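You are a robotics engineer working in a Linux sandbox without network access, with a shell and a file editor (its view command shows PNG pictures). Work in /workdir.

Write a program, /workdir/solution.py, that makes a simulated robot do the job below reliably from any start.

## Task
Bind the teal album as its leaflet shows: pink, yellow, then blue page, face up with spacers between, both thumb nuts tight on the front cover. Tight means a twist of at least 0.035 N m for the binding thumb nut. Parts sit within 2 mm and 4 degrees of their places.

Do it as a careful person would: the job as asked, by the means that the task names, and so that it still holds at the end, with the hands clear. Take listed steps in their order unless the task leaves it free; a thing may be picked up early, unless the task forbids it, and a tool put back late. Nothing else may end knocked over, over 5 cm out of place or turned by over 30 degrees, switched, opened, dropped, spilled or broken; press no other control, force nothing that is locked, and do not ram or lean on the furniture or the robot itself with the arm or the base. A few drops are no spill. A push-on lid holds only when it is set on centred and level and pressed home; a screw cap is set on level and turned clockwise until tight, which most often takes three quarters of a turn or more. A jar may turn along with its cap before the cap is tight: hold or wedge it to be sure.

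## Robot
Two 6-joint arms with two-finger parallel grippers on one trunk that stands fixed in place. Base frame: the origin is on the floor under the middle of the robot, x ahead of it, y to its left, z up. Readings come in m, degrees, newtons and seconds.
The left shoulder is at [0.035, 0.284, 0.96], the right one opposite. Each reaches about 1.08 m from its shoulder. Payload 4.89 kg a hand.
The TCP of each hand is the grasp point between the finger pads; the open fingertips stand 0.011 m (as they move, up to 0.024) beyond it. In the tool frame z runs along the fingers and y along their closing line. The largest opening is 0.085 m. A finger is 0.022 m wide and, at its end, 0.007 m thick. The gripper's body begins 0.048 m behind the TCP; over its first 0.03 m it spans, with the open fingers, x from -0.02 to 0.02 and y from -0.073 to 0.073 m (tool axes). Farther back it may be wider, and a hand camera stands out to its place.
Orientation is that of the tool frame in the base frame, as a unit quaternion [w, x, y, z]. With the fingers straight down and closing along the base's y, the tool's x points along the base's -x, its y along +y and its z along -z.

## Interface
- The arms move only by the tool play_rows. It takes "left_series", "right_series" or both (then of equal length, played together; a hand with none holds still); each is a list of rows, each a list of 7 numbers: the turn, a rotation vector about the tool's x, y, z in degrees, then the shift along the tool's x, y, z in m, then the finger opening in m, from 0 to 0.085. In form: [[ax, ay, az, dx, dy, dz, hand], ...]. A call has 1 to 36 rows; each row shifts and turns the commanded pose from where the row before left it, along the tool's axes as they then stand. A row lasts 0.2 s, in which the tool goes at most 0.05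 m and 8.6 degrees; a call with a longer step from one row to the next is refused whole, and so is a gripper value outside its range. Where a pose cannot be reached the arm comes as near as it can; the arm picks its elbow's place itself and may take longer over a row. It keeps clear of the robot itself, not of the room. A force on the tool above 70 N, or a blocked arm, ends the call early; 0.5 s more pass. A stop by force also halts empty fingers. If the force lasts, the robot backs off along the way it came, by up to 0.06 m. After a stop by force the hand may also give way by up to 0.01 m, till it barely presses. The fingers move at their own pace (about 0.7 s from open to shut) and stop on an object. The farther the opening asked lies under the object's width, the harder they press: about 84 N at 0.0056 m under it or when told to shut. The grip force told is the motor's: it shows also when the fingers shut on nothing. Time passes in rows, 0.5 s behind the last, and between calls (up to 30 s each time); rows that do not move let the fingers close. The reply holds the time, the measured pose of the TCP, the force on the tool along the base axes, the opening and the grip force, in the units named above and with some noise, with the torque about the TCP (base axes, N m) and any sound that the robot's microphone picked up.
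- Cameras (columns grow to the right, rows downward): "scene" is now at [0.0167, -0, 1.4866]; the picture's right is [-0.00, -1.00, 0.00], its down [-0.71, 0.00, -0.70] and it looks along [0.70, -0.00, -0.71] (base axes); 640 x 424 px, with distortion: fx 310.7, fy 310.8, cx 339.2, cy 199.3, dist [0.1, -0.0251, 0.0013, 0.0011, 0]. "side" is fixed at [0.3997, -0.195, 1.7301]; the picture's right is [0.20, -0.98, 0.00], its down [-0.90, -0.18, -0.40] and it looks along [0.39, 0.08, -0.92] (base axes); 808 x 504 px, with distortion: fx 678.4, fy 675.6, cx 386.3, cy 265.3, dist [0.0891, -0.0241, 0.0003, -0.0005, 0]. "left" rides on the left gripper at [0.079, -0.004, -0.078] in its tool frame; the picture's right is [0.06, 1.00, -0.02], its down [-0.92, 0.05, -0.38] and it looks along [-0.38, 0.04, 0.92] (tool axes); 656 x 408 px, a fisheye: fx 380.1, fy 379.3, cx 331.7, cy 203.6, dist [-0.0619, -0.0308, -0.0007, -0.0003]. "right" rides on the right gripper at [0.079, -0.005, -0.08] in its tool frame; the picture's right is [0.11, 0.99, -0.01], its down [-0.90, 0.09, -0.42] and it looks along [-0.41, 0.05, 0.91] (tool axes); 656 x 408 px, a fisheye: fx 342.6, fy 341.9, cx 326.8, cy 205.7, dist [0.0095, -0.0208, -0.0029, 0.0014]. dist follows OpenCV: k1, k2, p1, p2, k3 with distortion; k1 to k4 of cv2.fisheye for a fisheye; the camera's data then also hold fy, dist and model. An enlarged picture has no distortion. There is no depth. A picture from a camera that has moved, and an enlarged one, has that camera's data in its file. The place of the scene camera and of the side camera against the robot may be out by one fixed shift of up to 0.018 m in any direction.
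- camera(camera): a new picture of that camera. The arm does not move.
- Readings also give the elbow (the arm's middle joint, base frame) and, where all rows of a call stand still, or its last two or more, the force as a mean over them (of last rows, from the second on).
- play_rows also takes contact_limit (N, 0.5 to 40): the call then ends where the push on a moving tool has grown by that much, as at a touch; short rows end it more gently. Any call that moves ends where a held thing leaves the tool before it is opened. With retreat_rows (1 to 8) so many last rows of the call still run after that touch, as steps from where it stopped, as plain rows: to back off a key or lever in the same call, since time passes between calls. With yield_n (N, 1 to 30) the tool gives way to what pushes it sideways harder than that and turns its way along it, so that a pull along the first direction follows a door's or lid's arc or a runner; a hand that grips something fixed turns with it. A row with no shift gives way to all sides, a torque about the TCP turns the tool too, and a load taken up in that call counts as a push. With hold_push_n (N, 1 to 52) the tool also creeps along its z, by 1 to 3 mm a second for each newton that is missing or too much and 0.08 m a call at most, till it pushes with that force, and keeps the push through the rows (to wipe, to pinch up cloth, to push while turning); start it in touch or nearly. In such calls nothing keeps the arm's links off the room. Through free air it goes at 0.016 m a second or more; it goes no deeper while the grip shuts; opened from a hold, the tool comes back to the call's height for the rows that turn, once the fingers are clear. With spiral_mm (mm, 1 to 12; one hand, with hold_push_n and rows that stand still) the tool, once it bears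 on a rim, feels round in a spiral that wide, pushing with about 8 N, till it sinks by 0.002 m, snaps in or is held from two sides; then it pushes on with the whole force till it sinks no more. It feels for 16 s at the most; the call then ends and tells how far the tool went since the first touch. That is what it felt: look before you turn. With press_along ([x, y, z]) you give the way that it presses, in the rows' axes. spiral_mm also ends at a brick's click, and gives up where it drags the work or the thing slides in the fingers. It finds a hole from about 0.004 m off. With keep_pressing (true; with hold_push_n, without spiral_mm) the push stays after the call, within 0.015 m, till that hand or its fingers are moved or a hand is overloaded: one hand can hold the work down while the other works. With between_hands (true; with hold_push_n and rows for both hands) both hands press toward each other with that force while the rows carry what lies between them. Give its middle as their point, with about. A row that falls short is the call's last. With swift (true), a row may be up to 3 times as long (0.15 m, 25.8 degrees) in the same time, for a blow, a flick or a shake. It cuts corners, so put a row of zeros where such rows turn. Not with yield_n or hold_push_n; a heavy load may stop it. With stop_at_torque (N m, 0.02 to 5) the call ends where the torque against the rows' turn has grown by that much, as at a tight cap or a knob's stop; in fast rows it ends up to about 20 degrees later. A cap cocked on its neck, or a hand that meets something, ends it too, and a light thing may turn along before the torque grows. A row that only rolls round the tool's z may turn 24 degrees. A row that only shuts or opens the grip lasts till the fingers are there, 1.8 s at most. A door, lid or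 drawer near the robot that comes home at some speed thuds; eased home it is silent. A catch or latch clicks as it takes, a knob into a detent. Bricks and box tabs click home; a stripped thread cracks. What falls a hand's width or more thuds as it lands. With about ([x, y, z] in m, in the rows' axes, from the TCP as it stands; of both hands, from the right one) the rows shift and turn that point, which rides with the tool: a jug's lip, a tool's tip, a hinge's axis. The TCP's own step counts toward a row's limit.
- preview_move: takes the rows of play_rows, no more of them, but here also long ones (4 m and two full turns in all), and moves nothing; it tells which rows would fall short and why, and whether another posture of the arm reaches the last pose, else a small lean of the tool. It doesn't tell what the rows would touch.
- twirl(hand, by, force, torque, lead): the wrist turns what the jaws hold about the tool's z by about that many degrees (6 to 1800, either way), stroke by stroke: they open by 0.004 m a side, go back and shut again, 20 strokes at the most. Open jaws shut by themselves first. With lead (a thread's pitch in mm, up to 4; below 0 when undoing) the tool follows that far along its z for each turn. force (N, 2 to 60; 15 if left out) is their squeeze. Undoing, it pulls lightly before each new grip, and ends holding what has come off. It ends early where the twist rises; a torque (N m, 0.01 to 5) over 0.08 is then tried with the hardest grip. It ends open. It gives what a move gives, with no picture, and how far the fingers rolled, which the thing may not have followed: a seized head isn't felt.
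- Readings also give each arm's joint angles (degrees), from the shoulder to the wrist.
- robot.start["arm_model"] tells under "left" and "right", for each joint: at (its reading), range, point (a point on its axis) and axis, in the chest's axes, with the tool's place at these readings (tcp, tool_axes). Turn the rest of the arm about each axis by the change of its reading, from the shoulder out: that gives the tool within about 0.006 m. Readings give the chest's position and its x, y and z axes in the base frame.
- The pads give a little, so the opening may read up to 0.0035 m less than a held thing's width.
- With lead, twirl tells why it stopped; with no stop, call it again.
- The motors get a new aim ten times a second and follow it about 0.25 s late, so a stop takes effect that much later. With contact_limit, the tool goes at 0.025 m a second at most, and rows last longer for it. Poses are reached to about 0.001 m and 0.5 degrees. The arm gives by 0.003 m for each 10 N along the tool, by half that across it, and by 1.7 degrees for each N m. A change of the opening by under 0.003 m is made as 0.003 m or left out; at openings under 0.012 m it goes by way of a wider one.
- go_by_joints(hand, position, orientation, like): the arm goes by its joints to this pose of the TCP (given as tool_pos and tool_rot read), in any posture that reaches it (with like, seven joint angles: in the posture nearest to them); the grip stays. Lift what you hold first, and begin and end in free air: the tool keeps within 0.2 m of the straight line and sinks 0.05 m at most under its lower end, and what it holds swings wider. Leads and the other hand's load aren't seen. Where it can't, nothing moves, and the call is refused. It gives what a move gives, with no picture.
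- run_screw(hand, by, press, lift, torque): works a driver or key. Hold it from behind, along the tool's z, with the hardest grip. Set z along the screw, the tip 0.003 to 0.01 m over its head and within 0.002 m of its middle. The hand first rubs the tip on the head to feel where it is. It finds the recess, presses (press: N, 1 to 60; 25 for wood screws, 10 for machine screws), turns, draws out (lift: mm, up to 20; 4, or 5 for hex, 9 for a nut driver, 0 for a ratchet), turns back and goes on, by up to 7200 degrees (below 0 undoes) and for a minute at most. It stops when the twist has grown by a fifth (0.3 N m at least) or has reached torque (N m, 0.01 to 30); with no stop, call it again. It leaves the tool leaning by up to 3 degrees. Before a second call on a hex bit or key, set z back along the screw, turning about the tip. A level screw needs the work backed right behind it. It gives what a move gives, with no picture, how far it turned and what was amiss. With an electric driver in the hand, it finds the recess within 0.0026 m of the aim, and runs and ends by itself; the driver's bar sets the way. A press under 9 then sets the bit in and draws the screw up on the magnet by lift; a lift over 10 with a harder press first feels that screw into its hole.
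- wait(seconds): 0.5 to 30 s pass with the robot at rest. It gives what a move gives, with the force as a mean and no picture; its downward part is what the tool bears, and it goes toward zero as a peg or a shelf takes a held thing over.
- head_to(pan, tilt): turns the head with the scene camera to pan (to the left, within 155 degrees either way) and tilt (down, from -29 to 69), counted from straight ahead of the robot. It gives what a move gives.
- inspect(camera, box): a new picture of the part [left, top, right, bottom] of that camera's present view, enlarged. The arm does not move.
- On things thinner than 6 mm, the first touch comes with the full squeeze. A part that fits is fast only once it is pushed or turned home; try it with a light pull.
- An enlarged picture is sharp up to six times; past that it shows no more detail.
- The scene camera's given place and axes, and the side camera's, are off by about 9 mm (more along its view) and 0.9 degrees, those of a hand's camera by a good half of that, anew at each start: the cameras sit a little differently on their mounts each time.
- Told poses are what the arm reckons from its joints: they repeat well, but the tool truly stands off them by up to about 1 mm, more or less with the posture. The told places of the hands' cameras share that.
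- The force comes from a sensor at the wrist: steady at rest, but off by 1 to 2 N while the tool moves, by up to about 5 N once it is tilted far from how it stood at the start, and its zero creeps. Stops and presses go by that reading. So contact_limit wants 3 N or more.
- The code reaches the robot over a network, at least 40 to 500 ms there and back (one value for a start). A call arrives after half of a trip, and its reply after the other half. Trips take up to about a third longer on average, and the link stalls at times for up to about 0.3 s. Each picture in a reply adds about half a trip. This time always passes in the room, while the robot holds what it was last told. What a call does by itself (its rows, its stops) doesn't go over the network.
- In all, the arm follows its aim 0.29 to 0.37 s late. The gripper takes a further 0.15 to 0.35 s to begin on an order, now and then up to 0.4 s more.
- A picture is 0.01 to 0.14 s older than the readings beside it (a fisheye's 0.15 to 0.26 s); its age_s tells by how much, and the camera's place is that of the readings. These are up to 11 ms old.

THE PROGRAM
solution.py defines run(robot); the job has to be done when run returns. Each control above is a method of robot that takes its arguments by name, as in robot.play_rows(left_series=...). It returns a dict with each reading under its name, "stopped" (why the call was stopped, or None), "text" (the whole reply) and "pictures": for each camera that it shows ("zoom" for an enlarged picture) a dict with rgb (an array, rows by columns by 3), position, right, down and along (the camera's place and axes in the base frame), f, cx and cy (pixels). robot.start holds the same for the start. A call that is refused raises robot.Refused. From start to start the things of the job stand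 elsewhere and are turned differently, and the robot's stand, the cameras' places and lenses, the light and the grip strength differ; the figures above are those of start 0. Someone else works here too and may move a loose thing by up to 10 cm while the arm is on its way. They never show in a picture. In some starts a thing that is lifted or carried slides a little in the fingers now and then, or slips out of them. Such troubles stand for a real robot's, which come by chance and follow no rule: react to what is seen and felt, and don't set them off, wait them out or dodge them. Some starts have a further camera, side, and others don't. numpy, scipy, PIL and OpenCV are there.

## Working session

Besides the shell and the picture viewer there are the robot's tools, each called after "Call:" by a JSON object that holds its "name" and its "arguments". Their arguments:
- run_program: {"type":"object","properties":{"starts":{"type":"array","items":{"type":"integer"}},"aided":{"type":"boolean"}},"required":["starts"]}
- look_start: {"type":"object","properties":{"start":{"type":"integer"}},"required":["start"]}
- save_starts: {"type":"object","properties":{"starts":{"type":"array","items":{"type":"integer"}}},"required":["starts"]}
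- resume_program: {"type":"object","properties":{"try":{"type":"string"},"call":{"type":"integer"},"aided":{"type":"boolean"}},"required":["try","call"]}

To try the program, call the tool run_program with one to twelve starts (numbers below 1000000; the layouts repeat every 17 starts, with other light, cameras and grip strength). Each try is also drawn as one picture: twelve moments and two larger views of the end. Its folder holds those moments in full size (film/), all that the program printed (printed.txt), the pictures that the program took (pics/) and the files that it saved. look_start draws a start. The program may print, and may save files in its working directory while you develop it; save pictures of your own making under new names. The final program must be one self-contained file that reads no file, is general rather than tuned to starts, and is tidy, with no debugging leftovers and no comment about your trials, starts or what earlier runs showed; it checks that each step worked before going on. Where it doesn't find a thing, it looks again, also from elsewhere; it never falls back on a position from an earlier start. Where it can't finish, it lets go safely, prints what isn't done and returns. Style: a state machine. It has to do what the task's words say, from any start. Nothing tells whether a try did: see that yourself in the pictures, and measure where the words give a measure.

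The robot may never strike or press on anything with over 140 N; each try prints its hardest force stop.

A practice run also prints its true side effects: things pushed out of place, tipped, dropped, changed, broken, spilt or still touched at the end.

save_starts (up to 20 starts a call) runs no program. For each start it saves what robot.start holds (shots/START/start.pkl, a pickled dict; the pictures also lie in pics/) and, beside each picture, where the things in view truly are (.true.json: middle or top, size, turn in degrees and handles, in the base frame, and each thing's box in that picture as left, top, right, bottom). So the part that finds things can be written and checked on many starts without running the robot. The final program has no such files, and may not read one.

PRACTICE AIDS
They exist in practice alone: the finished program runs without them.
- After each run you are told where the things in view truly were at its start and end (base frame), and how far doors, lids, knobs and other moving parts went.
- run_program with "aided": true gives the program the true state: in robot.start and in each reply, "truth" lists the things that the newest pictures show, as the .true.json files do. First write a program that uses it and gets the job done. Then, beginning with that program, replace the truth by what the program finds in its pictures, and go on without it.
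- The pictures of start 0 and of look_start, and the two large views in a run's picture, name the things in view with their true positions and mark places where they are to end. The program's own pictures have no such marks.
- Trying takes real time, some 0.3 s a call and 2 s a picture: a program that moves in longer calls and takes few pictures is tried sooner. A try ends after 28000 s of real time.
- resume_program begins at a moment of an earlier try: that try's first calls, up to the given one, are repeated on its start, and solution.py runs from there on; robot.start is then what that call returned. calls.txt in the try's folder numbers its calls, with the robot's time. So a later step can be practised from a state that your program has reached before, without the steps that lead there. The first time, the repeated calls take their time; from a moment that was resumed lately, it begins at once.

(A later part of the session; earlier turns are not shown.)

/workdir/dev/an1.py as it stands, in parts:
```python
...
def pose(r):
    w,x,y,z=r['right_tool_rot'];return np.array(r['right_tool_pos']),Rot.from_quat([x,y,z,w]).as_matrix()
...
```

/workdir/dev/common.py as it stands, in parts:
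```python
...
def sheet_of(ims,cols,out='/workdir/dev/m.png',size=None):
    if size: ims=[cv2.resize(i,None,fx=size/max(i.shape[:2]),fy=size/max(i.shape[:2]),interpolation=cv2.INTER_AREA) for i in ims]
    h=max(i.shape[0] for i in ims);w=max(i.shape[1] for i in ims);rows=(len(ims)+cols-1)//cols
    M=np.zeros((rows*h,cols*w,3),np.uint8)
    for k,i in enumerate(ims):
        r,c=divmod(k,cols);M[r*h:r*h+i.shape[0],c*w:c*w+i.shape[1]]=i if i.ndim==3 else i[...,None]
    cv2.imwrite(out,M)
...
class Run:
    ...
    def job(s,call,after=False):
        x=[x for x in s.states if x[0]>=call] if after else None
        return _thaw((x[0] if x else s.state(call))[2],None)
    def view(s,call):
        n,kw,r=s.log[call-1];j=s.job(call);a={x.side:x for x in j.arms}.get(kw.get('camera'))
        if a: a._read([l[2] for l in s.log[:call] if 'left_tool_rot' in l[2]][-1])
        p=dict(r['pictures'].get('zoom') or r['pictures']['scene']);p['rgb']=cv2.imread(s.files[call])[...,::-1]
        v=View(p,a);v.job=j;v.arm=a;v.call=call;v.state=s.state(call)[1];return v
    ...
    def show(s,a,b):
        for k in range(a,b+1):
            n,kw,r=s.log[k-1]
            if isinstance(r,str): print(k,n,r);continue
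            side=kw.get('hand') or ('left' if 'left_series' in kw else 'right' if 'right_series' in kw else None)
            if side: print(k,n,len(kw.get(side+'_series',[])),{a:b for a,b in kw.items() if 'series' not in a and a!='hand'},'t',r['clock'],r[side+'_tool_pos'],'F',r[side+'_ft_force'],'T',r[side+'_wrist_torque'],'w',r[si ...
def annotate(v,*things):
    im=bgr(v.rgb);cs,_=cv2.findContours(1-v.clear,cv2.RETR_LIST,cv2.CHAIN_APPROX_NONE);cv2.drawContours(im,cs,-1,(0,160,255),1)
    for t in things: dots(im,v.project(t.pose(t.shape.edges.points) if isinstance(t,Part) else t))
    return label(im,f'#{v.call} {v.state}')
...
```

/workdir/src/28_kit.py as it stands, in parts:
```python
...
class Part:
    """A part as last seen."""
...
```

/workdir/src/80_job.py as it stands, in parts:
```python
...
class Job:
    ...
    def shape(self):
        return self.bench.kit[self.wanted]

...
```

Call:
{"name": "run_program", "arguments": {"starts": [34,35,37,39,41,43,45,46,47,48,49,50]}}

```text
start 34: the program ran to its end; ended at 1247 s after 472 calls; force stops 0; side effects: none; picture: runs/025_start34/film.png
truly, at the start (base frame, m): spacer strip middle [0.599, 0.218, 0.752], turned 171.0 degrees; pink album page middle [0.94, -0.14, 0.753], turned -45.0 degrees; spacer strip middle [0.665, 0.323, 0.746], turned -55.0 degrees; yellow album page middle [0.61, 0.048, 0.753], turned -48.0 degrees; spacer strip middle [0.931, -0.329, 0.752], turned 27.0 degrees; blue album page middle [0.7, 0.129, 0.753], turned -51.0 degrees; spacer strip middle [0.999, -0.246, 0.752], turned 155.0 degrees; album front cover middle [0.854, -0.238, 0.753], turned 141.0 degrees; binding thumb nut middle [0.69, -0.087, 0.753], turned 24.0 degrees; binding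 thumb nut middle [0.729, -0.147, 0.753], turned -25.0 degrees; album leaflet middle [0.936, 0.179, 0.875], turned -41.0 degrees; album parts board middle [0.775, -0.046, 0.745], turned -48.0 degrees; album back cover middle [0.794, -0.032, 0.773], turned -48.0 degrees
truly, at the end (base frame, m): spacer strip middle [0.753, 0.004, 0.755], turned 126.0 degrees; pink album page middle [0.784, -0.038, 0.763], turned -54.0 degrees; spacer strip middle [0.753, 0.004, 0.774], turned 126.0 degrees; yellow album page middle [0.784, -0.038, 0.773], turned -54.0 degrees; spacer strip middle [0.753, 0.004, 0.764], turned 126.0 degrees; blue album page middle [0.784, -0.038, 0.783], turned -54.0 degrees; spacer strip middle [0.753, 0.004, 0.784], turned 126.0 degrees; album front cover middle [0.785, -0.04, 0.793], turned -53.0 degrees; binding thumb nut middle [0.775, 0.02, 0.797], turned 38.0 degrees; binding thumb nut middle [0.731, -0.012, 0.797], turned -9.0 degrees; yellow t-shirt middle [0.484, 0.806, 0.744], its own corners (two of the hem, then the upper outer ends) [[0.431, 0.557, 0.744], [0.231, 0.782, 0.745], [0.406, 1.045, 0.745], [0.713, 0.701, 0.745]], the middle of its top edge [0.618, 0.926, 0.744], 100% lying open
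Thumb nut 1 took a twist of 0.30 N m.
Thumb nut 2 took a twist of 0.23 N m.
The album is bound and both thumb nuts are tight.

start 35: the program ran to its end; ended at 1291 s after 496 calls; force stops 0; side effects: none; picture: runs/025_start35/film.png
truly, at the start (base frame, m): spacer strip middle [0.351, 0.247, 0.742], turned 123.0 degrees; pink album page middle [0.877, 0.007, 0.749], turned -38.0 degrees; spacer strip middle [0.486, 0.371, 0.746], turned 88.0 degrees; yellow album page middle [0.518, 0.16, 0.749], turned -41.0 degrees; spacer strip middle [0.87, -0.161, 0.748], turned 150.0 degrees; blue album page middle [0.597, 0.251, 0.749], turned -44.0 degrees; spacer strip middle [0.992, -0.08, 0.748], turned -73.0 degrees; album front cover middle [0.798, -0.075, 0.75], turned 140.0 degrees; binding thumb nut middle [0.588, 0.042, 0.75], turned -9.0 degrees; binding thumb nut middle [0.647, -0.003, 0.75], turned 44.0 degrees; album leaflet middle [0.817, 0.362, 0.871], turned -44.0 degrees; album back cover middle [0.714, 0.099, 0.77], turned -41.0 degrees; album parts board middle [0.698, 0.083, 0.741], turned -41.0 degrees
truly, at the end (base frame, m): spacer strip middle [0.675, 0.135, 0.761], turned 135.0 degrees; pink album page middle [0.711, 0.099, 0.76], turned -45.0 degrees; spacer strip middle [0.675, 0.135, 0.751], turned 135.0 degrees; yellow album page middle [0.711, 0.099, 0.769], turned -45.0 degrees; spacer strip middle [0.675, 0.135, 0.77], turned 135.0 degrees; blue album page middle [0.711, 0.099, 0.779], turned -45.0 degrees; spacer strip middle [0.675, 0.135, 0.78], turned -45.0 degrees; album front cover middle [0.713, 0.097, 0.789], turned -45.0 degrees; binding thumb nut middle [0.694, 0.154, 0.792], turned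 -3.0 degrees; binding thumb nut middle [0.656, 0.116, 0.792], turned 48.0 degrees; yellow t-shirt middle [0.301, 0.892, 0.741], its own corners (two of the hem, then the upper outer ends) [[0.28, 0.639, 0.74], [0.053, 0.836, 0.741], [0.194, 1.12, 0.742], [0.542, 0.817, 0.742]], the middle of its top edge [0.42, 1.028, 0.74], 100% lying open
Thumb nut 1 took a twist of 0.22 N m.
Thumb nut 2 took a twist of 0.16 N m.
The album is bound and both thumb nuts are tight.

start 37: the program ran to its end; ended at 1195 s after 482 calls; force stops 0; side effects: none; picture: runs/025_start37/film.png
truly, at the start (base frame, m): spacer strip middle [0.491, 0.248, 0.741], turned 57.0 degrees; pink album page middle [0.944, -0.066, 0.745], turned -40.0 degrees; spacer strip middle [0.577, 0.32, 0.742], turned -4.0 degrees; yellow album page middle [0.595, 0.1, 0.745], turned -43.0 degrees; spacer strip middle [0.943, -0.252, 0.744], turned -38.0 degrees; blue album page middle [0.678, 0.187, 0.745], turned -46.0 degrees; spacer strip middle [1.05, -0.134, 0.744], turned -154.0 degrees; album front cover middle [0.854, -0.203, 0.745], turned -146.0 degrees; binding thumb nut middle [0.687, -0.013, 0.745], turned 85.0 degrees; binding thumb nut middle [0.745, -0.11, 0.745], turned 20.0 degrees; album leaflet middle [0.937, 0.213, 0.867], turned -42.0 degrees; album parts board middle [0.77, 0.016, 0.737], turned -43.0 degrees; album back cover middle [0.787, 0.032, 0.766], turned -43.0 degrees
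truly, at the end (base frame, m): spacer strip middle [0.743, 0.065, 0.747], turned 134.0 degrees; pink album page middle [0.779, 0.028, 0.755], turned -46.0 degrees; spacer strip middle [0.743, 0.065, 0.756], turned -46.0 degrees; yellow album page middle [0.779, 0.028, 0.765], turned -45.0 degrees; spacer strip middle [0.743, 0.065, 0.766], turned -45.0 degrees; blue album page middle [0.78, 0.028, 0.775], turned -45.0 degrees; spacer strip middle [0.743, 0.065, 0.776], turned -45.0 degrees; album front cover middle [0.781, 0.026, 0.785], turned -46.0 degrees; binding thumb nut middle [0.763, 0.084, 0.789], turned 24.0 degrees; binding thumb nut middle [0.724, 0.046, 0.789], turned -41.0 degrees; yellow t-shirt middle [0.408, 0.841, 0.736], its own corners (two of the hem, then the upper outer ends) [[0.376, 0.589, 0.736], [0.158, 0.796, 0.737], [0.31, 1.073, 0.737], [0.645, 0.756, 0.737]], the middle of its top edge [0.532, 0.972, 0.736], 100% lying open
GRASP, front cover: it is no longer between the fingers
Thumb nut 1 took a twist of 0.32 N m.
Thumb nut 2 took a twist of 0.29 N m.
The album is bound and both thumb nuts are tight.

start 39: the program ran to its end; ended at 1148 s after 508 calls; force stops 0; side effects: none; picture: runs/025_start39/film.png
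truly, at the start (base frame, m): spacer strip middle [0.485, 0.185, 0.752], turned -166.0 degrees; pink album page middle [0.923, -0.115, 0.753], turned -49.0 degrees; spacer strip middle [0.582, 0.288, 0.746], turned 130.0 degrees; yellow album page middle [0.599, 0.096, 0.753], turned -52.0 degrees; spacer strip middle [0.951, -0.258, 0.752], turned -82.0 degrees; blue album page middle [0.696, 0.173, 0.753], turned -55.0 degrees; spacer strip middle [1.073, -0.174, 0.75], turned -122.0 degrees; album front cover middle [0.821, -0.243, 0.753], turned 6.0 degrees; binding thumb nut middle [0.669, -0.072, 0.753], turned 137.0 degrees; binding thumb nut middle [0.701, -0.112, 0.753], turned -139.0 degrees; album back cover middle [0.781, 0.003, 0.773], turned -52.0 degrees; album parts board middle [0.761, -0.01, 0.745], turned -52.0 degrees; album leaflet middle [1.008, 0.137, 0.875], turned -51.0 degrees
truly, at the end (base frame, m): spacer strip middle [0.745, 0.046, 0.755], turned -52.0 degrees; pink album page middle [0.777, 0.006, 0.763], turned -52.0 degrees; spacer strip middle [0.745, 0.046, 0.764], turned 128.0 degrees; yellow album page middle [0.777, 0.006, 0.773], turned -51.0 degrees; spacer strip middle [0.745, 0.046, 0.774], turned -51.0 degrees; blue album page middle [0.777, 0.006, 0.783], turned -51.0 degrees; spacer strip middle [0.745, 0.046, 0.784], turned -51.0 degrees; album front cover middle [0.779, 0.004, 0.793], turned -51.0 degrees; binding thumb nut middle [0.766, 0.063, 0.797], turned 106.0 degrees; binding thumb nut middle [0.724, 0.029, 0.797], turned -168.0 degrees; yellow t-shirt middle [0.522, 0.859, 0.744], its own corners (two of the hem, then the upper outer ends) [[0.454, 0.613, 0.744], [0.268, 0.85, 0.745], [0.459, 1.102,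 0.745], [0.744, 0.74, 0.745]], the middle of its top edge [0.663, 0.97, 0.744], 100% lying open
Thumb nut 1 took a twist of 0.15 N m.
Thumb nut 2 took a twist of 0.09 N m.
The album is bound and both thumb nuts are tight.

start 41: the program ran to its end; ended at 1282 s after 519 calls; force stops 0; side effects: none; picture: runs/025_start41/film.png
truly, at the start (base frame, m): spacer strip middle [0.428, 0.237, 0.742], turned -29.0 degrees; pink album page middle [0.894, 0.007, 0.745], turned -36.0 degrees; spacer strip middle [0.545, 0.395, 0.738], turned -116.0 degrees; yellow album page middle [0.537, 0.138, 0.745], turned -39.0 degrees; spacer strip middle [0.771, -0.157, 0.738], turned 50.0 degrees; blue album page middle [0.614, 0.232, 0.745], turned -42.0 degrees; spacer strip middle [1.015, -0.102, 0.741], turned -55.0 degrees; album front cover middle [0.818, -0.103, 0.745], turned -42.0 degrees; binding thumb nut middle [0.614, 0.018, 0.745], turned -16.0 degrees; binding thumb nut middle [0.703, -0.065, 0.745], turned -74.0 degrees; album leaflet middle [0.927, 0.231, 0.867], turned -38.0 degrees; album back cover middle [0.732, 0.089, 0.765], turned -39.0 degrees; album parts board middle [0.716, 0.072, 0.737], turned -39.0 degrees
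truly, at the end (base frame, m): spacer strip middle [0.69, 0.118, 0.747], turned -39.0 degrees; pink album page middle [0.73, 0.086, 0.755], turned -39.0 degrees; spacer strip middle [0.691, 0.118, 0.756], turned -39.0 degrees; yellow album page middle [0.731, 0.086, 0.765], turned -39.0 degrees; spacer strip middle [0.691, 0.118, 0.766], turned 141.0 degrees; blue album page middle [0.731, 0.086, 0.774], turned -39.0 degrees; spacer strip middle [0.691, 0.118, 0.775], turned -39.0 degrees; album front cover middle [0.732, 0.084, 0.784], turned -39.0 degrees; binding thumb nut middle [0.708, 0.139, 0.788], turned -56.0 degrees; binding thumb nut middle [0.674, 0.097, 0.788], turned -116.0 degrees; yellow t-shirt middle [0.289, 0.864, 0.736], its own corners (two of the hem, then the upper outer ends) [[0.278, 0.61, 0.736], [0.043, 0.799, 0.737], [0.173, 1.088, 0.737], [0.532, 0.799, 0.737]], the middle of its top edge [0.402, 1.005, 0.736], 100% lying open
THREAD, spacer: the arm stopped (stopped in row 2 (left hand): the force on the tool changed by as much as was asked; the commanded pose now lies on the row's line, as far along as the tool got)
Thumb nut 1 took a twist of 0.17 N m.
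Thumb nut 2 took a twist of 0.13 N m.
The album is bound and both thumb nuts are tight.

start 43: the program ran to its end; ended at 1127 s after 451 calls; force stops 0; side effects: none; picture: runs/025_start43/film.png
truly, at the start (base frame, m): spacer strip middle [0.414, 0.277, 0.739], turned -164.0 degrees; pink album page middle [0.869, -0.006, 0.742], turned -38.0 degrees; spacer strip middle [0.354, 0.209, 0.739], turned -94.0 degrees; yellow album page middle [0.517, 0.141, 0.742], turned -41.0 degrees; spacer strip middle [0.872, -0.18, 0.741], turned -14.0 degrees; blue album page middle [0.598, 0.233, 0.742], turned -44.0 degrees; spacer strip middle [0.96, -0.073, 0.741], turned 122.0 degrees; album front cover middle [0.767, -0.095, 0.742], turned 166.0 degrees; binding thumb nut middle [0.565, 0.031, 0.742], turned -133.0 degrees; binding thumb nut middle [0.628, -0.002, 0.742], turned -122.0 degrees; album leaflet middle [0.898, 0.241, 0.864], turned -37.0 degrees; album back cover middle [0.711, 0.084, 0.762], turned -41.0 degrees; album parts board middle [0.693, 0.067, 0.734], turned -41.0 degrees; phrase stamp leaflet middle [1.12, 0.369, 0.864], turned -41.0 degrees
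truly, at the end (base frame, m): spacer strip middle [0.673, 0.119, 0.753], turned -46.0 degrees; pink album page middle [0.707, 0.083, 0.752], turned -46.0 degrees; spacer strip middle [0.673, 0.119, 0.744], turned -46.0 degrees; yellow album page middle [0.707, 0.084, 0.761], turned -46.0 degrees; spacer strip middle [0.673, 0.119, 0.762], turned -45.0 degrees; blue album page middle [0.707, 0.084, 0.771], turned -46.0 degrees; spacer strip middle [0.673, 0.119, 0.772], turned -46.0 degrees; album front cover middle [0.709, 0.082, 0.78], turned -46.0 degrees; binding thumb nut middle [0.691, 0.137, 0.784], turned 148.0 degrees; binding thumb nut middle [0.654, 0.101, 0.784], turned 172.0 degrees; yellow t-shirt middle [0.302, 0.878, 0.734], its own corners (two of the hem, then the upper outer ends) [[0.279, 0.625, 0.733], [0.054, 0.824, 0.734], [0.196, 1.107, 0.735], [0.542, 0.802, 0.735]], the middle of its top edge [0.421, 1.013, 0.733], 100% lying open
GRASP, thumb nut: it is no longer between the fingers
EXAMINE, thumb nut: it is not where it was seen
Thumb nut 1 took a twist of 0.19 N m.
Thumb nut 2 took a twist of 0.14 N m.
The album is bound and both thumb nuts are tight.

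start 45: the program ran to its end; ended at 1360 s after 497 calls; force stops 0; side effects: none; picture: runs/025_start45/film.png
truly, at the start (base frame, m): spacer strip middle [0.521, 0.286, 0.751], turned 12.0 degrees; pink album page middle [0.887, -0.063, 0.752], turned -40.0 degrees; spacer strip middle [0.569, 0.347, 0.75], turned -47.0 degrees; yellow album page middle [0.53, 0.107, 0.752], turned -43.0 degrees; spacer strip middle [0.923, -0.242, 0.751], turned 38.0 degrees; blue album page middle [0.614, 0.195, 0.752], turned -46.0 degrees; spacer strip middle [1.012, -0.112, 0.751], turned 171.0 degrees; album front cover middle [0.787, -0.137, 0.752], turned 148.0 degrees; binding thumb nut middle [0.617, 0.018, 0.752], turned 67.0 degrees; binding thumb nut middle [0.669, -0.075, 0.752], turned -41.0 degrees; album parts board middle [0.709, 0.021, 0.744], turned -43.0 degrees; album back cover middle [0.727, 0.037, 0.773], turned -43.0 degrees; album leaflet middle [0.869, 0.272, 0.874], turned -41.0 degrees
truly, at the end (base frame, m): spacer strip middle [0.684, 0.072, 0.754], turned 134.0 degrees; pink album page middle [0.72, 0.035, 0.762], turned -46.0 degrees; spacer strip middle [0.684, 0.072, 0.763], turned -46.0 degrees; yellow album page middle [0.72, 0.035, 0.772], turned -46.0 degrees; spacer strip middle [0.684, 0.072, 0.773], turned 133.0 degrees; blue album page middle [0.72, 0.035, 0.782], turned -46.0 degrees; spacer strip middle [0.684, 0.072, 0.783], turned 133.0 degrees; album front cover middle [0.721, 0.033, 0.792], turned -47.0 degrees; binding thumb nut middle [0.703, 0.09, 0.796], turned 97.0 degrees; binding thumb nut middle [0.664, 0.053, 0.796], turned -10.0 degrees; yellow t-shirt middle [0.347, 0.846,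 0.744], its own corners (two of the hem, then the upper outer ends) [[0.315, 0.594, 0.743], [0.097, 0.801, 0.744], [0.25, 1.078, 0.745], [0.584, 0.761, 0.745]], the middle of its top edge [0.471, 0.977, 0.743], 100% lying open
Thumb nut 1 took a twist of 0.20 N m.
Thumb nut 2 took a twist of 0.16 N m.
The album is bound and both thumb nuts are tight.

start 46: the program ran to its end; ended at 1306 s after 509 calls; force stops 0; side effects: none; picture: runs/025_start46/film.png
truly, at the start (base frame, m): spacer strip middle [0.447, -0.148, 0.744], turned -170.0 degrees; pink album page middle [0.677, -0.642, 0.747], turned -82.0 degrees; spacer strip middle [0.632, -0.194, 0.746], turned -80.0 degrees; yellow album page middle [0.522, -0.3, 0.747], turned -85.0 degrees; spacer strip middle [0.601, -0.783, 0.746], turned -59.0 degrees; blue album page middle [0.647, -0.289, 0.747], turned -88.0 degrees; spacer strip middle [0.761, -0.808, 0.74], turned 84.0 degrees; album front cover middle [0.538, -0.651, 0.747], turned 106.0 degrees; binding thumb nut middle [0.48, -0.462, 0.747], turned 33.0 degrees; binding thumb nut middle [0.493, -0.56, 0.747], turned -52.0 degrees; album parts board middle [0.599, -0.471, 0.739], turned -85.0 degrees; album back cover middle [0.624, -0.471, 0.767], turned -85.0 degrees
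truly, at the end (base frame, m): spacer strip middle [0.614, -0.421, 0.749], turned 95.0 degrees; pink album page middle [0.619, -0.471, 0.757], turned -85.0 degrees; spacer strip middle [0.614, -0.421, 0.758], turned -84.0 degrees; yellow album page middle [0.619, -0.471, 0.766], turned -85.0 degrees; spacer strip middle [0.615, -0.421, 0.767], turned -85.0 degrees; blue album page middle [0.618, -0.471, 0.776], turned -85.0 degrees; spacer strip middle [0.614, -0.421, 0.777], turned 95.0 degrees; album front cover middle [0.619, -0.473, 0.785], turned -85.0 degrees; binding thumb nut middle [0.64, -0.419, 0.789], turned -142.0 degrees; binding thumb nut middle [0.589, -0.424, 0.789], turned 162.0 degrees
GRASP, spacer: it is no longer between the fingers
EXAMINE, spacer: it is not where it was seen
ALIGN, spacer: the arm stopped (stopped in row 6 (right hand): the held thing left the tool; the commanded pose is now the measured one)
THREAD, front cover: it is caught on the posts
THREAD, front cover: it is caught on the posts
THREAD, front cover: the arm stopped (stopped in row 2 (right hand): the force on the tool changed by as much as was asked; the commanded pose now lies on the row's line, as far along as the tool got)
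Thumb nut 1 took a twist of 0.14 N m.
Thumb nut 2 took a twist of 0.33 N m.
The album is bound and both thumb nuts are tight.

start 47: the program ran to its end; ended at 1175 s after 476 calls; force stops 0; side effects: none; picture: runs/025_start47/film.png
truly, at the start (base frame, m): spacer strip middle [0.448, 0.147, 0.746], turned 87.0 degrees; pink album page middle [0.837, -0.206, 0.749], turned -44.0 degrees; spacer strip middle [0.529, 0.218, 0.746], turned -5.0 degrees; yellow album page middle [0.502, -0.025, 0.749], turned -47.0 degrees; spacer strip middle [0.809, -0.434, 0.748], turned 17.0 degrees; blue album page middle [0.59, 0.058, 0.749], turned -50.0 degrees; spacer strip middle [0.963, -0.316, 0.746], turned 84.0 degrees; album front cover middle [0.744, -0.269, 0.75], turned 134.0 degrees; binding thumb nut middle [0.563, -0.152, 0.75], turned -81.0 degrees; binding thumb nut middle [0.622, -0.205, 0.75], turned -139.0 degrees; album parts board middle [0.67, -0.116, 0.741], turned -47.0 degrees; album back cover middle [0.688, -0.101, 0.77], turned -47.0 degrees; album leaflet middle [0.888, 0.063, 0.871], turned -46.0 degrees
truly, at the end (base frame, m): spacer strip middle [0.648, -0.061, 0.751], turned 132.0 degrees; pink album page middle [0.683, -0.099, 0.76], turned -48.0 degrees; spacer strip middle [0.648, -0.062, 0.78], turned -48.0 degrees; yellow album page middle [0.682, -0.1, 0.769], turned -48.0 degrees; spacer strip middle [0.648, -0.061, 0.761], turned 132.0 degrees; blue album page middle [0.683, -0.1, 0.779], turned -48.0 degrees; spacer strip middle [0.648, -0.061, 0.77], turned 132.0 degrees; album front cover middle [0.684, -0.102, 0.789], turned -48.0 degrees; binding thumb nut middle [0.668, -0.043, 0.793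], turned -48.0 degrees; binding thumb nut middle [0.627, -0.079, 0.793], turned -104.0 degrees; yellow t-shirt middle [0.357, 0.729, 0.741], its own corners (two of the hem, then the upper outer ends) [[0.311, 0.479, 0.74], [0.104, 0.698, 0.741], [0.273, 0.966, 0.742], [0.588, 0.63, 0.742]], the middle of its top edge [0.488, 0.852, 0.74], 100% lying open
Thumb nut 1 took a twist of 0.28 N m.
Thumb nut 2 took a twist of 0.46 N m.
The album is bound and both thumb nuts are tight.

start 48: the program ran to its end; ended at 1161 s after 478 calls; force stops 0; side effects: none; picture: runs/025_start48/film.png
truly, at the start (base frame, m): spacer strip middle [0.356, 0.049, 0.744], turned -163.0 degrees; pink album page middle [0.845, -0.225, 0.747], turned -46.0 degrees; spacer strip middle [0.503, 0.097, 0.746], turned 126.0 degrees; yellow album page middle [0.514, -0.041, 0.747], turned -49.0 degrees; spacer strip middle [0.835, -0.389, 0.746], turned -114.0 degrees; blue album page middle [0.612, 0.044, 0.747], turned -52.0 degrees; spacer strip middle [0.953, -0.296, 0.746], turned 29.0 degrees; album front cover middle [0.745, -0.289, 0.748], turned -46.0 degrees; binding thumb nut middle [0.593, -0.177, 0.748], turned -104.0 degrees; binding thumb nut middle [0.632, -0.21, 0.748], turned 171.0 degrees; album back cover middle [0.7, -0.118, 0.768], turned -49.0 degrees; album leaflet middle [0.91, 0.033, 0.869], turned -54.0 degrees; album parts board middle [0.68, -0.133, 0.739], turned -49.0 degrees
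truly, at the end (base frame, m): spacer strip middle [0.663, -0.074, 0.749], turned -50.0 degrees; pink album page middle [0.697, -0.114, 0.758], turned -50.0 degrees; spacer strip middle [0.663, -0.074, 0.759], turned 130.0 degrees; yellow album page middle [0.697, -0.114, 0.768], turned -50.0 degrees; spacer strip middle [0.663, -0.074, 0.769], turned -50.0 degrees; blue album page middle [0.697, -0.114, 0.778], turned -50.0 degrees; spacer strip middle [0.663, -0.074, 0.779], turned 130.0 degrees; album front cover middle [0.699, -0.116, 0.788], turned -50.0 degrees; binding thumb nut middle [0.685, -0.056, 0.792], turned -103.0 degrees; binding thumb nut middle [0.642, -0.092, 0.792], turned 170.0 degrees; yellow t-shirt middle [0.399, 0.723, 0.739], its own corners (two of the hem, then the upper outer ends) [[0.343, 0.474, 0.738], [0.146, 0.702, 0.739], [0.325, 0.963, 0.74], [0.627, 0.615, 0.74]], the middle of its top edge [0.535, 0.841, 0.738], 100% lying open
Thumb nut 1 took a twist of 0.13 N m.
Thumb nut 2 took a twist of 0.10 N m.
The album is bound and both thumb nuts are tight.

start 49: the program ran to its end; ended at 1129 s after 461 calls; force stops 0; side effects: none; picture: runs/025_start49/film.png
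truly, at the start (base frame, m): spacer strip middle [0.432, 0.179, 0.757], turned 99.0 degrees; pink album page middle [0.78, -0.151, 0.758], turned -45.0 degrees; spacer strip middle [0.514, 0.233, 0.757], turned 122.0 degrees; yellow album page middle [0.444, 0.037, 0.758], turned -48.0 degrees; spacer strip middle [0.765, -0.316, 0.757], turned 119.0 degrees; blue album page middle [0.538, 0.12, 0.758], turned -51.0 degrees; spacer strip middle [0.931, -0.21, 0.755], turned -153.0 degrees; album front cover middle [0.679, -0.239, 0.759], turned 132.0 degrees; binding thumb nut middle [0.47, -0.076, 0.759], turned 23.0 degrees; binding thumb nut middle [0.552, -0.145, 0.759], turned 116.0 degrees; album leaflet middle [0.839, 0.099, 0.88], turned -49.0 degrees; album back cover middle [0.632, -0.043, 0.779], turned -48.0 degrees; album parts board middle [0.613, -0.058, 0.75], turned -48.0 degrees
truly, at the end (base frame, m): spacer strip middle [0.595, -0.004, 0.76], turned 130.0 degrees; pink album page middle [0.63, -0.044, 0.769], turned -50.0 degrees; spacer strip middle [0.596, -0.004, 0.77], turned 130.0 degrees; yellow album page middle [0.63, -0.044, 0.778], turned -50.0 degrees; spacer strip middle [0.596, -0.004, 0.78], turned 131.0 degrees; blue album page middle [0.63, -0.044, 0.788], turned -50.0 degrees; spacer strip middle [0.596, -0.004, 0.789], turned 130.0 degrees; album front cover middle [0.631, -0.046, 0.799], turned -50.0 degrees; binding thumb nut middle [0.617, 0.014, 0.802], turned -104.0 degrees; binding thumb nut middle [0.575, -0.021, 0.802], turned -10.0 degrees; yellow t-shirt middle [0.319, 0.794, 0.75], its own corners (two of the hem, then the upper outer ends) [[0.267, 0.545, 0.749], [0.066, 0.77, 0.75], [0.241, 1.033, 0.751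], [0.548, 0.69, 0.751]], the middle of its top edge [0.453, 0.914, 0.749], 100% lying open
Thumb nut 1 took a twist of 0.21 N m.
Thumb nut 2 took a twist of 0.12 N m.
The album is bound and both thumb nuts are tight.

start 50: the program ran to its end; ended at 1328 s after 491 calls; force stops 0; side effects: none; picture: runs/025_start50/film.png
truly, at the start (base frame, m): spacer strip middle [0.44, 0.105, 0.76], turned -170.0 degrees; pink album page middle [0.902, -0.103, 0.761], turned -40.0 degrees; spacer strip middle [0.493, 0.238, 0.759], turned -148.0 degrees; yellow album page middle [0.544, 0.063, 0.76], turned -43.0 degrees; spacer strip middle [0.949, -0.291, 0.758], turned 37.0 degrees; blue album page middle [0.627, 0.153, 0.76], turned -46.0 degrees; spacer strip middle [0.879, -0.335, 0.76], turned 165.0 degrees; album front cover middle [0.806, -0.224, 0.761], turned -178.0 degrees; binding thumb nut middle [0.59, -0.052, 0.761], turned -163.0 degrees; binding thumb nut middle [0.666, -0.123, 0.761], turned 73.0 degrees; album back cover middle [0.741, -0.004, 0.781], turned -43.0 degrees; album parts board middle [0.723, -0.02, 0.753], turned -43.0 degrees; album leaflet middle [0.887, 0.198, 0.882], turned -47.0 degrees
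truly, at the end (base frame, m): spacer strip middle [0.698, 0.037, 0.772], turned -51.0 degrees; pink album page middle [0.729, -0.002, 0.771], turned -51.0 degrees; spacer strip middle [0.698, 0.036, 0.762], turned -51.0 degrees; yellow album page middle [0.73, -0.002, 0.78], turned -50.0 degrees; spacer strip middle [0.698, 0.037, 0.791], turned 130.0 degrees; blue album page middle [0.73, -0.002, 0.79], turned -50.0 degrees; spacer strip middle [0.698, 0.037, 0.781], turned 129.0 degrees; album front cover middle [0.731, -0.004, 0.8], turned -50.0 degrees; binding thumb nut middle [0.718, 0.053, 0.803], turned -96.0 degrees; binding thumb nut middle [0.677, 0.02, 0.803], turned 139.0 degrees; yellow t-shirt middle [0.352, 0.801, 0.752], its own corners (two of the hem, then the upper outer ends) [[0.324, 0.548, 0.752], [0.103, 0.753, 0.752], [0.252, 1.032, 0.753], [0.59, 0.718, 0.753]], the middle of its top edge [0.475, 0.933, 0.751], 100% lying open
Thumb nut 1 took a twist of 0.31 N m.
Thumb nut 2 took a twist of 0.20 N m.
The album is bound and both thumb nuts are tight.
```

```bash
cd /workdir; grep -n -B6 -A14 "THREAD, front" runs/025_start46/notes.txt | cut -c1-190 | head -40; echo; grep -n -B5 -A6 "THREAD, spacer" runs/025_start41/notes.txt | cut -c1-190; grep -c . runs/025_*/notes.txt; grep -hE "sound|heard" runs/025_*/notes.txt; grep -E " (SET_DOWN|NUDGE|TUG|REGRIP|RELOCATE|STAND_UP) " runs/025_*/notes.txt | cut -c1-150
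```

```text
63-#238 t590 cpu48 VERIFY spacer right w25.2 F[ 0.1 -1.1 -0.5]
64-#240 t594 cpu49 CHOOSE front cover right w85.3 F[-0.54 -0.72  0.19]
65-#240 t594 cpu49 EXAMINE front cover right w85.3 F[-0.54 -0.72  0.19]
66-#242 t598 cpu49 GRASP front cover right w85.3 F[ 0.07 -1.12 -0.29]
67-#250 t617 cpu49 ALIGN front cover right w23.9 F[-0.3 -1.4  0.2] hold [53.6  0.  23.8] tilt 0.2
68-#254 t629 cpu50 THREAD front cover right w23.9 F[-0.09 -1.12 -0.77] hold [53.8  0.1 24. ] tilt 0.1 album [ 618.1 -419.3  746. ] -83.7
69:   > THREAD, front cover: it is caught on the posts
70-#264 t665 cpu50 RECOVER front cover right w23.9 F[-0.37 -2.    5.19] hold [53.8  0.1 24. ] tilt 0.1
71-#266 t668 cpu50 ALIGN front cover right w23.9 F[-0.2 -0.5  0.1] hold [53.8  0.1 24. ] tilt 0.1
72-#269 t670 cpu50 THREAD front cover right w23.9 F[ 0.33 -1.03  0.04] hold [53.8 -0.  23.9] tilt 0.1 album [ 617.9 -419.2  745.8] -82.8
73:   > THREAD, front cover: it is caught on the posts
74-#279 t707 cpu50 RECOVER front cover right w23.9 F[-0.05  0.07  5.22] hold [53.8 -0.  23.9] tilt 0.1
75-#281 t710 cpu50 ALIGN front cover right w23.9 F[ 0.3 -0.6 -0.5] hold [53.8 -0.  23.9] tilt 0.1
76-#284 t712 cpu51 THREAD front cover right w23.9 F[ 0.2  -1.21 -0.35] hold [53.8 -0.  23.8] tilt 0.2 album [ 618.1 -419.8  746. ] -82.3
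77-   #291 stopped in row 2 (right hand): the force on the tool changed by as much as was asked; the commanded po
78:   > THREAD, front cover: the arm stopped (stopped in row 2 (right hand): the force on the tool changed by as much as was asked; the commanded pose now lies on the row's line, as far alon
79-#291 t731 cpu51 RECOVER front cover right w23.9 F[-0.1 -2.   0.4] hold [53.8 -0.  23.8] tilt 0.2
80-#293 t734 cpu51 ALIGN front cover right w23.9 F[ 0.4 -0.4  0.6] hold [53.8 -0.  23.8] tilt 0.2
81-#293 t734 cpu51 SET_DOWN front cover right w23.9 F[ 0.4 -0.4  0.6] hold [53.8 -0.  23.8] tilt 0.2
82-   #295 stopped in row 18 (right hand): the force on the tool changed by as much as was asked; the commanded p
83-#298 t749 cpu51 EXAMINE front cover right w32.8 F[ 0.1 -0.9 -0.5]
84-#300 t751 cpu51 GRASP front cover right w85.3 F[ 0.18 -1.08  0.67]
85-#308 t767 cpu52 ALIGN front cover right w23.9 F[ 0.6 -0.7  0.3] hold [53.3  0.2 24.5] tilt 0.1
86-#311 t772 cpu52 THREAD front cover right w23.9 F[ 0.46 -0.17 -0.24] hold [53.3 -0.1 24.5] tilt 0.2 album [ 618.  -419.4  745.9] -82.2
87-#323 t804 cpu52 VERIFY front cover right w32.8 F[-0.1 -0.4 -0.5]
88-#325 t809 cpu53 CHOOSE thumb nut right w85.3 F[-0.19 -0.59  0.38]
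89-#325 t809 cpu54 EXAMINE thumb nut right w85.3 F[-0.19 -0.59  0.38]
90-#327 t814 cpu54 GRASP thumb nut right w85.3 F[-0.38 -1.06  0.19]
91-#335 t830 cpu54 ALIGN thumb nut right w14.8 F[ 0.5 -0.9 -0.6] hold [ 0.5 -0.7 16. ] tilt 0.2
92-#337 t833 cpu55 MOUNT thumb nut right w14.8 F[ 0.99 -0.29  0.01] hold [ 0.5  0.1 16.2] tilt 0.2 album [ 617.8 -419.2  745.5] -82.1

5-#48 t116 cpu27 EXAMINE spacer right w85.1 F[-0.25 -0.52  0.18]
6-#51 t136 cpu27 GRASP spacer left w85.1 F[ 0.65 -0.28 -0.03]
7-#59 t151 cpu28 ALIGN spacer left w17.9 F[ 0.6 -0.1 -0.6] hold [-0.8 -0.  17.9] tilt 0.4
8-#61 t154 cpu28 THREAD spacer left w17.9 F[ 0.32  0.19 -0.37] hold [-1.8  0.5 19.2] tilt 3.0 album [689.8 122.  743. ] -38.8
9-   #68 stopped in row 2 (left hand): the force on the tool changed by as much as was asked; the commanded pose
10:   > THREAD, spacer: the arm stopped (stopped in row 2 (left hand): the force on the tool changed by as much as was asked; the commanded pose now lies on the row's line, as far along as t
11-#68 t170 cpu28 RECOVER spacer left w17.9 F[0.6 0.6 0.1] hold [-1.8  0.5 19.2] tilt 3.0
12-#70 t173 cpu28 ALIGN spacer left w17.9 F[ 0.4  0.2 -0.6] hold [-1.8  0.5 19.2] tilt 3.0
13-#72 t175 cpu29 THREAD spacer left w17.9 F[ 0.25  0.12 -0.46] hold [-1.8  0.6 19.2] tilt 6.4 album [690.4 121.6 742.9] -38.8
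14-#84 t207 cpu29 VERIFY spacer left w27.2 F[ 0.8  0.2 -0.1]
15-#86 t211 cpu30 CHOOSE pink page left w85.1 F[-0.26  0.02 -0.77]
16-#86 t211 cpu30 EXAMINE pink page left w85.1 F[-0.26  0.02 -0.77]
runs/025_start34/notes.txt:94
runs/025_start35/notes.txt:98
runs/025_start37/notes.txt:100
runs/025_start39/notes.txt:106
runs/025_start41/notes.txt:104
runs/025_start43/notes.txt:100
runs/025_start45/notes.txt:98
runs/025_start46/notes.txt:128
runs/025_start47/notes.txt:94
runs/025_start48/notes.txt:94
runs/025_start49/notes.txt:93
runs/025_start50/notes.txt:98
runs/025_start35/notes.txt:#221 t530 cpu34 SET_DOWN spacer right w17.3 F[-0.8  0.1  0. ] hold [ 4.1 -0.4 19.3] tilt 20.1
runs/025_start37/notes.txt:#211 t525 cpu33 NUDGE spacer right w85.1 F[-1.3   0.74 -0.9 ]
runs/025_start39/notes.txt:#102 t248 cpu25 NUDGE spacer left w84.8 F[ 0.71 -0.13  0.03]
runs/025_start39/notes.txt:#229 t526 cpu34 NUDGE spacer right w85.1 F[ 0.16 -0.45 -1.08]
runs/025_start39/notes.txt:#246 t568 cpu41 NUDGE spacer right w85.1 F[ 0.02 -1.12 -2.04]
runs/025_start39/notes.txt:#270 t613 cpu43 SET_DOWN spacer right w17.2 F[-0.1 -0.7 -2. ] hold [ 3.8 -0.4 21.1] tilt 35.2
runs/025_start41/notes.txt:#169 t389 cpu37 NUDGE spacer right w85.1 F[ 0.29 -0.34  0.5 ]
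runs/025_start45/notes.txt:#225 t576 cpu33 SET_DOWN spacer right w17.3 F[-1.5  4.9 -1.8] hold [16.2 -0.3 52.4] tilt 54.8
runs/025_start46/notes.txt:#293 t734 cpu51 SET_DOWN front cover right w23.9 F[ 0.4 -0.4  0.6] hold [53.8 -0.  23.8] tilt 0.2
runs/025_start49/notes.txt:#218 t532 cpu29 NUDGE spacer right w85.1 F[-0.1  -0.01  0.29]
runs/025_start50/notes.txt:#253 t656 cpu36 SET_DOWN front cover left w24.4 F[ 0.7  1.1 -1.2] hold [41.  -0.2 51. ] tilt 27.2
```

```bash
cd /workdir/dev; python3 - <<'E'
from common import *
r=Run('025_start46'); r.show(255,264); r.show(270,279); r.show(312,321)
ims=[]
for c in sorted(r.files):
    if 250<=c<=291 or 308<c<=323:
        v=r.view(c); j=r.job(c,True) if v.state=='ALIGN' else v.job
        if not j.hold: continue
        P=Part(j.shape,v.tool@j.hold)
        ims.append(annotate(v,P,j.bench.album(j.bench.kit.tips),P.pose(P.shape.knob.points)))
print(j.bench.kit.mm)
sheet_of(ims[:15],5,size=380)
E
```

```text
255 play_rows 3 {} t 632.7 [0.6237, -0.4724, 0.8285] F [1.0, -1.2, 1.0] T [0.14, 0.15, 0.03] w 0.0239 63.6 
256 play_rows 2 {} t 634.1 [0.6237, -0.4729, 0.8263] F [0.2, -1.0, 0.6] T [0.11, 0.03, 0.03] w 0.0239 63.8 
257 play_rows 4 {} t 636.0 [0.6238, -0.4728, 0.8229] F [0.4, -0.9, 0.6] T [0.1, 0.06, 0.03] w 0.0239 63.4 
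258 play_rows 2 {'contact_limit': 6} t 637.4 [0.624, -0.4728, 0.8192] F [0.3, -1.0, 0.1] T [0.11, 0.04, 0.03] w 0.0239 63.6 
259 play_rows 35 {} t 645.4 [0.6243, -0.4732, 0.8161] F [-0.3, -0.4, -0.2] T [0.03, -0.05, 0.02] w 0.0239 63.9 
261 play_rows 2 {'contact_limit': 6} t 647.5 [0.6244, -0.4732, 0.8116] F [0.0, -0.5, 0.5] T [0.06, 0.0, 0.03] w 0.0239 63.2 
262 play_rows 35 {} t 655.6 [0.6244, -0.4727, 0.8094] F [0.5, -1.1, 5.7] T [0.39, 0.28, 0.04] w 0.0239 64.0 
263 play_rows 2 {'contact_limit': 6} t 657.0 [0.6242, -0.4728, 0.8113] F [0.5, -0.7, -0.7] T [0.1, 0.05, 0.03] w 0.0239 63.7 
264 play_rows 35 {} t 665.0 [0.6246, -0.473, 0.8091] F [-0.2, -1.9, 5.1] T [0.48, -0.06, 0.05] w 0.0239 64.2 
270 play_rows 3 {} t 674.1 [0.6245, -0.4731, 0.8282] F [0.9, -1.1, 0.0] T [0.14, 0.12, 0.04] w 0.0239 64.0 
271 play_rows 2 {} t 675.6 [0.6247, -0.4732, 0.8265] F [0.2, -1.4, -0.1] T [0.19, 0.01, 0.03] w 0.0239 64.1 
272 play_rows 4 {} t 677.4 [0.6247, -0.4731, 0.8226] F [0.4, -0.9, 0.3] T [0.07, 0.05, 0.03] w 0.0239 63.7 
273 play_rows 3 {'contact_limit': 6} t 679.0 [0.6248, -0.4732, 0.8173] F [0.2, -0.8, 0.1] T [0.11, 0.03, 0.03] w 0.0239 64.0 
274 play_rows 35 {} t 687.1 [0.6252, -0.4733, 0.8137] F [-0.4, -1.2, -1.0] T [0.14, -0.07, 0.03] w 0.0239 63.6 
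276 play_rows 2 {'contact_limit': 6} t 689.2 [0.6252, -0.4734, 0.8098] F [-1.1, -1.0, 1.3] T [0.19, -0.14, 0.01] w 0.0239 63.6 
277 play_rows 35 {} t 697.2 [0.6251, -0.4732, 0.8071] F [-0.2, -1.6, 6.0] T [0.28, -0.01, 0.01] w 0.0239 64.0 
278 play_rows 2 {'contact_limit': 6} t 698.6 [0.6252, -0.4733, 0.8091] F [-0.2, -1.2, -0.2] T [0.15, -0.04, 0.03] w 0.0239 63.7 
279 play_rows 35 {} t 706.6 [0.6253, -0.4729, 0.8071] F [0.2, 0.0, 5.1] T [0.0, 0.07, 0.02] w 0.0239 63.8 
312 play_rows 3 {} t 775.4 [0.6245, -0.4725, 0.8293] F [0.7, -0.4, -0.8] T [0.05, 0.08, 0.02] w 0.0239 63.4 
313 play_rows 2 {} t 776.8 [0.6251, -0.4727, 0.8258] F [0.6, -0.4, 0.3] T [0.04, 0.07, 0.02] w 0.0239 63.8 
314 play_rows 4 {} t 778.6 [0.6253, -0.4726, 0.8237] F [0.4, -0.5, 0.8] T [0.06, 0.06, 0.01] w 0.0239 63.5 
315 play_rows 2 {'contact_limit': 6} t 780.0 [0.6257, -0.4718, 0.8202] F [0.0, -1.2, 0.1] T [0.17, 0.01, 0.02] w 0.0239 63.3 
316 play_rows 35 {} t 788.1 [0.6255, -0.4725, 0.816] F [-0.1, 0.1, 0.1] T [-0.05, -0.03, 0.04] w 0.0239 63.4 
318 play_rows 2 {'contact_limit': 6} t 790.2 [0.6248, -0.4719, 0.8126] F [0.7, -1.1, 0.5] T [0.14, 0.07, 0.02] w 0.0239 63.3 
319 play_rows 35 {} t 798.3 [0.6252, -0.4719, 0.8082] F [0.4, -1.0, -0.1] T [0.13, 0.04, 0.03] w 0.0239 63.1 
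321 play_rows 1 {'contact_limit': 5} t 800.2 [0.6252, -0.4719, 0.8081] F [0.7, -1.1, -0.1] T [0.14, 0.07, 0.03] w 0.0239 63.7 
0.0009237170084271492
```

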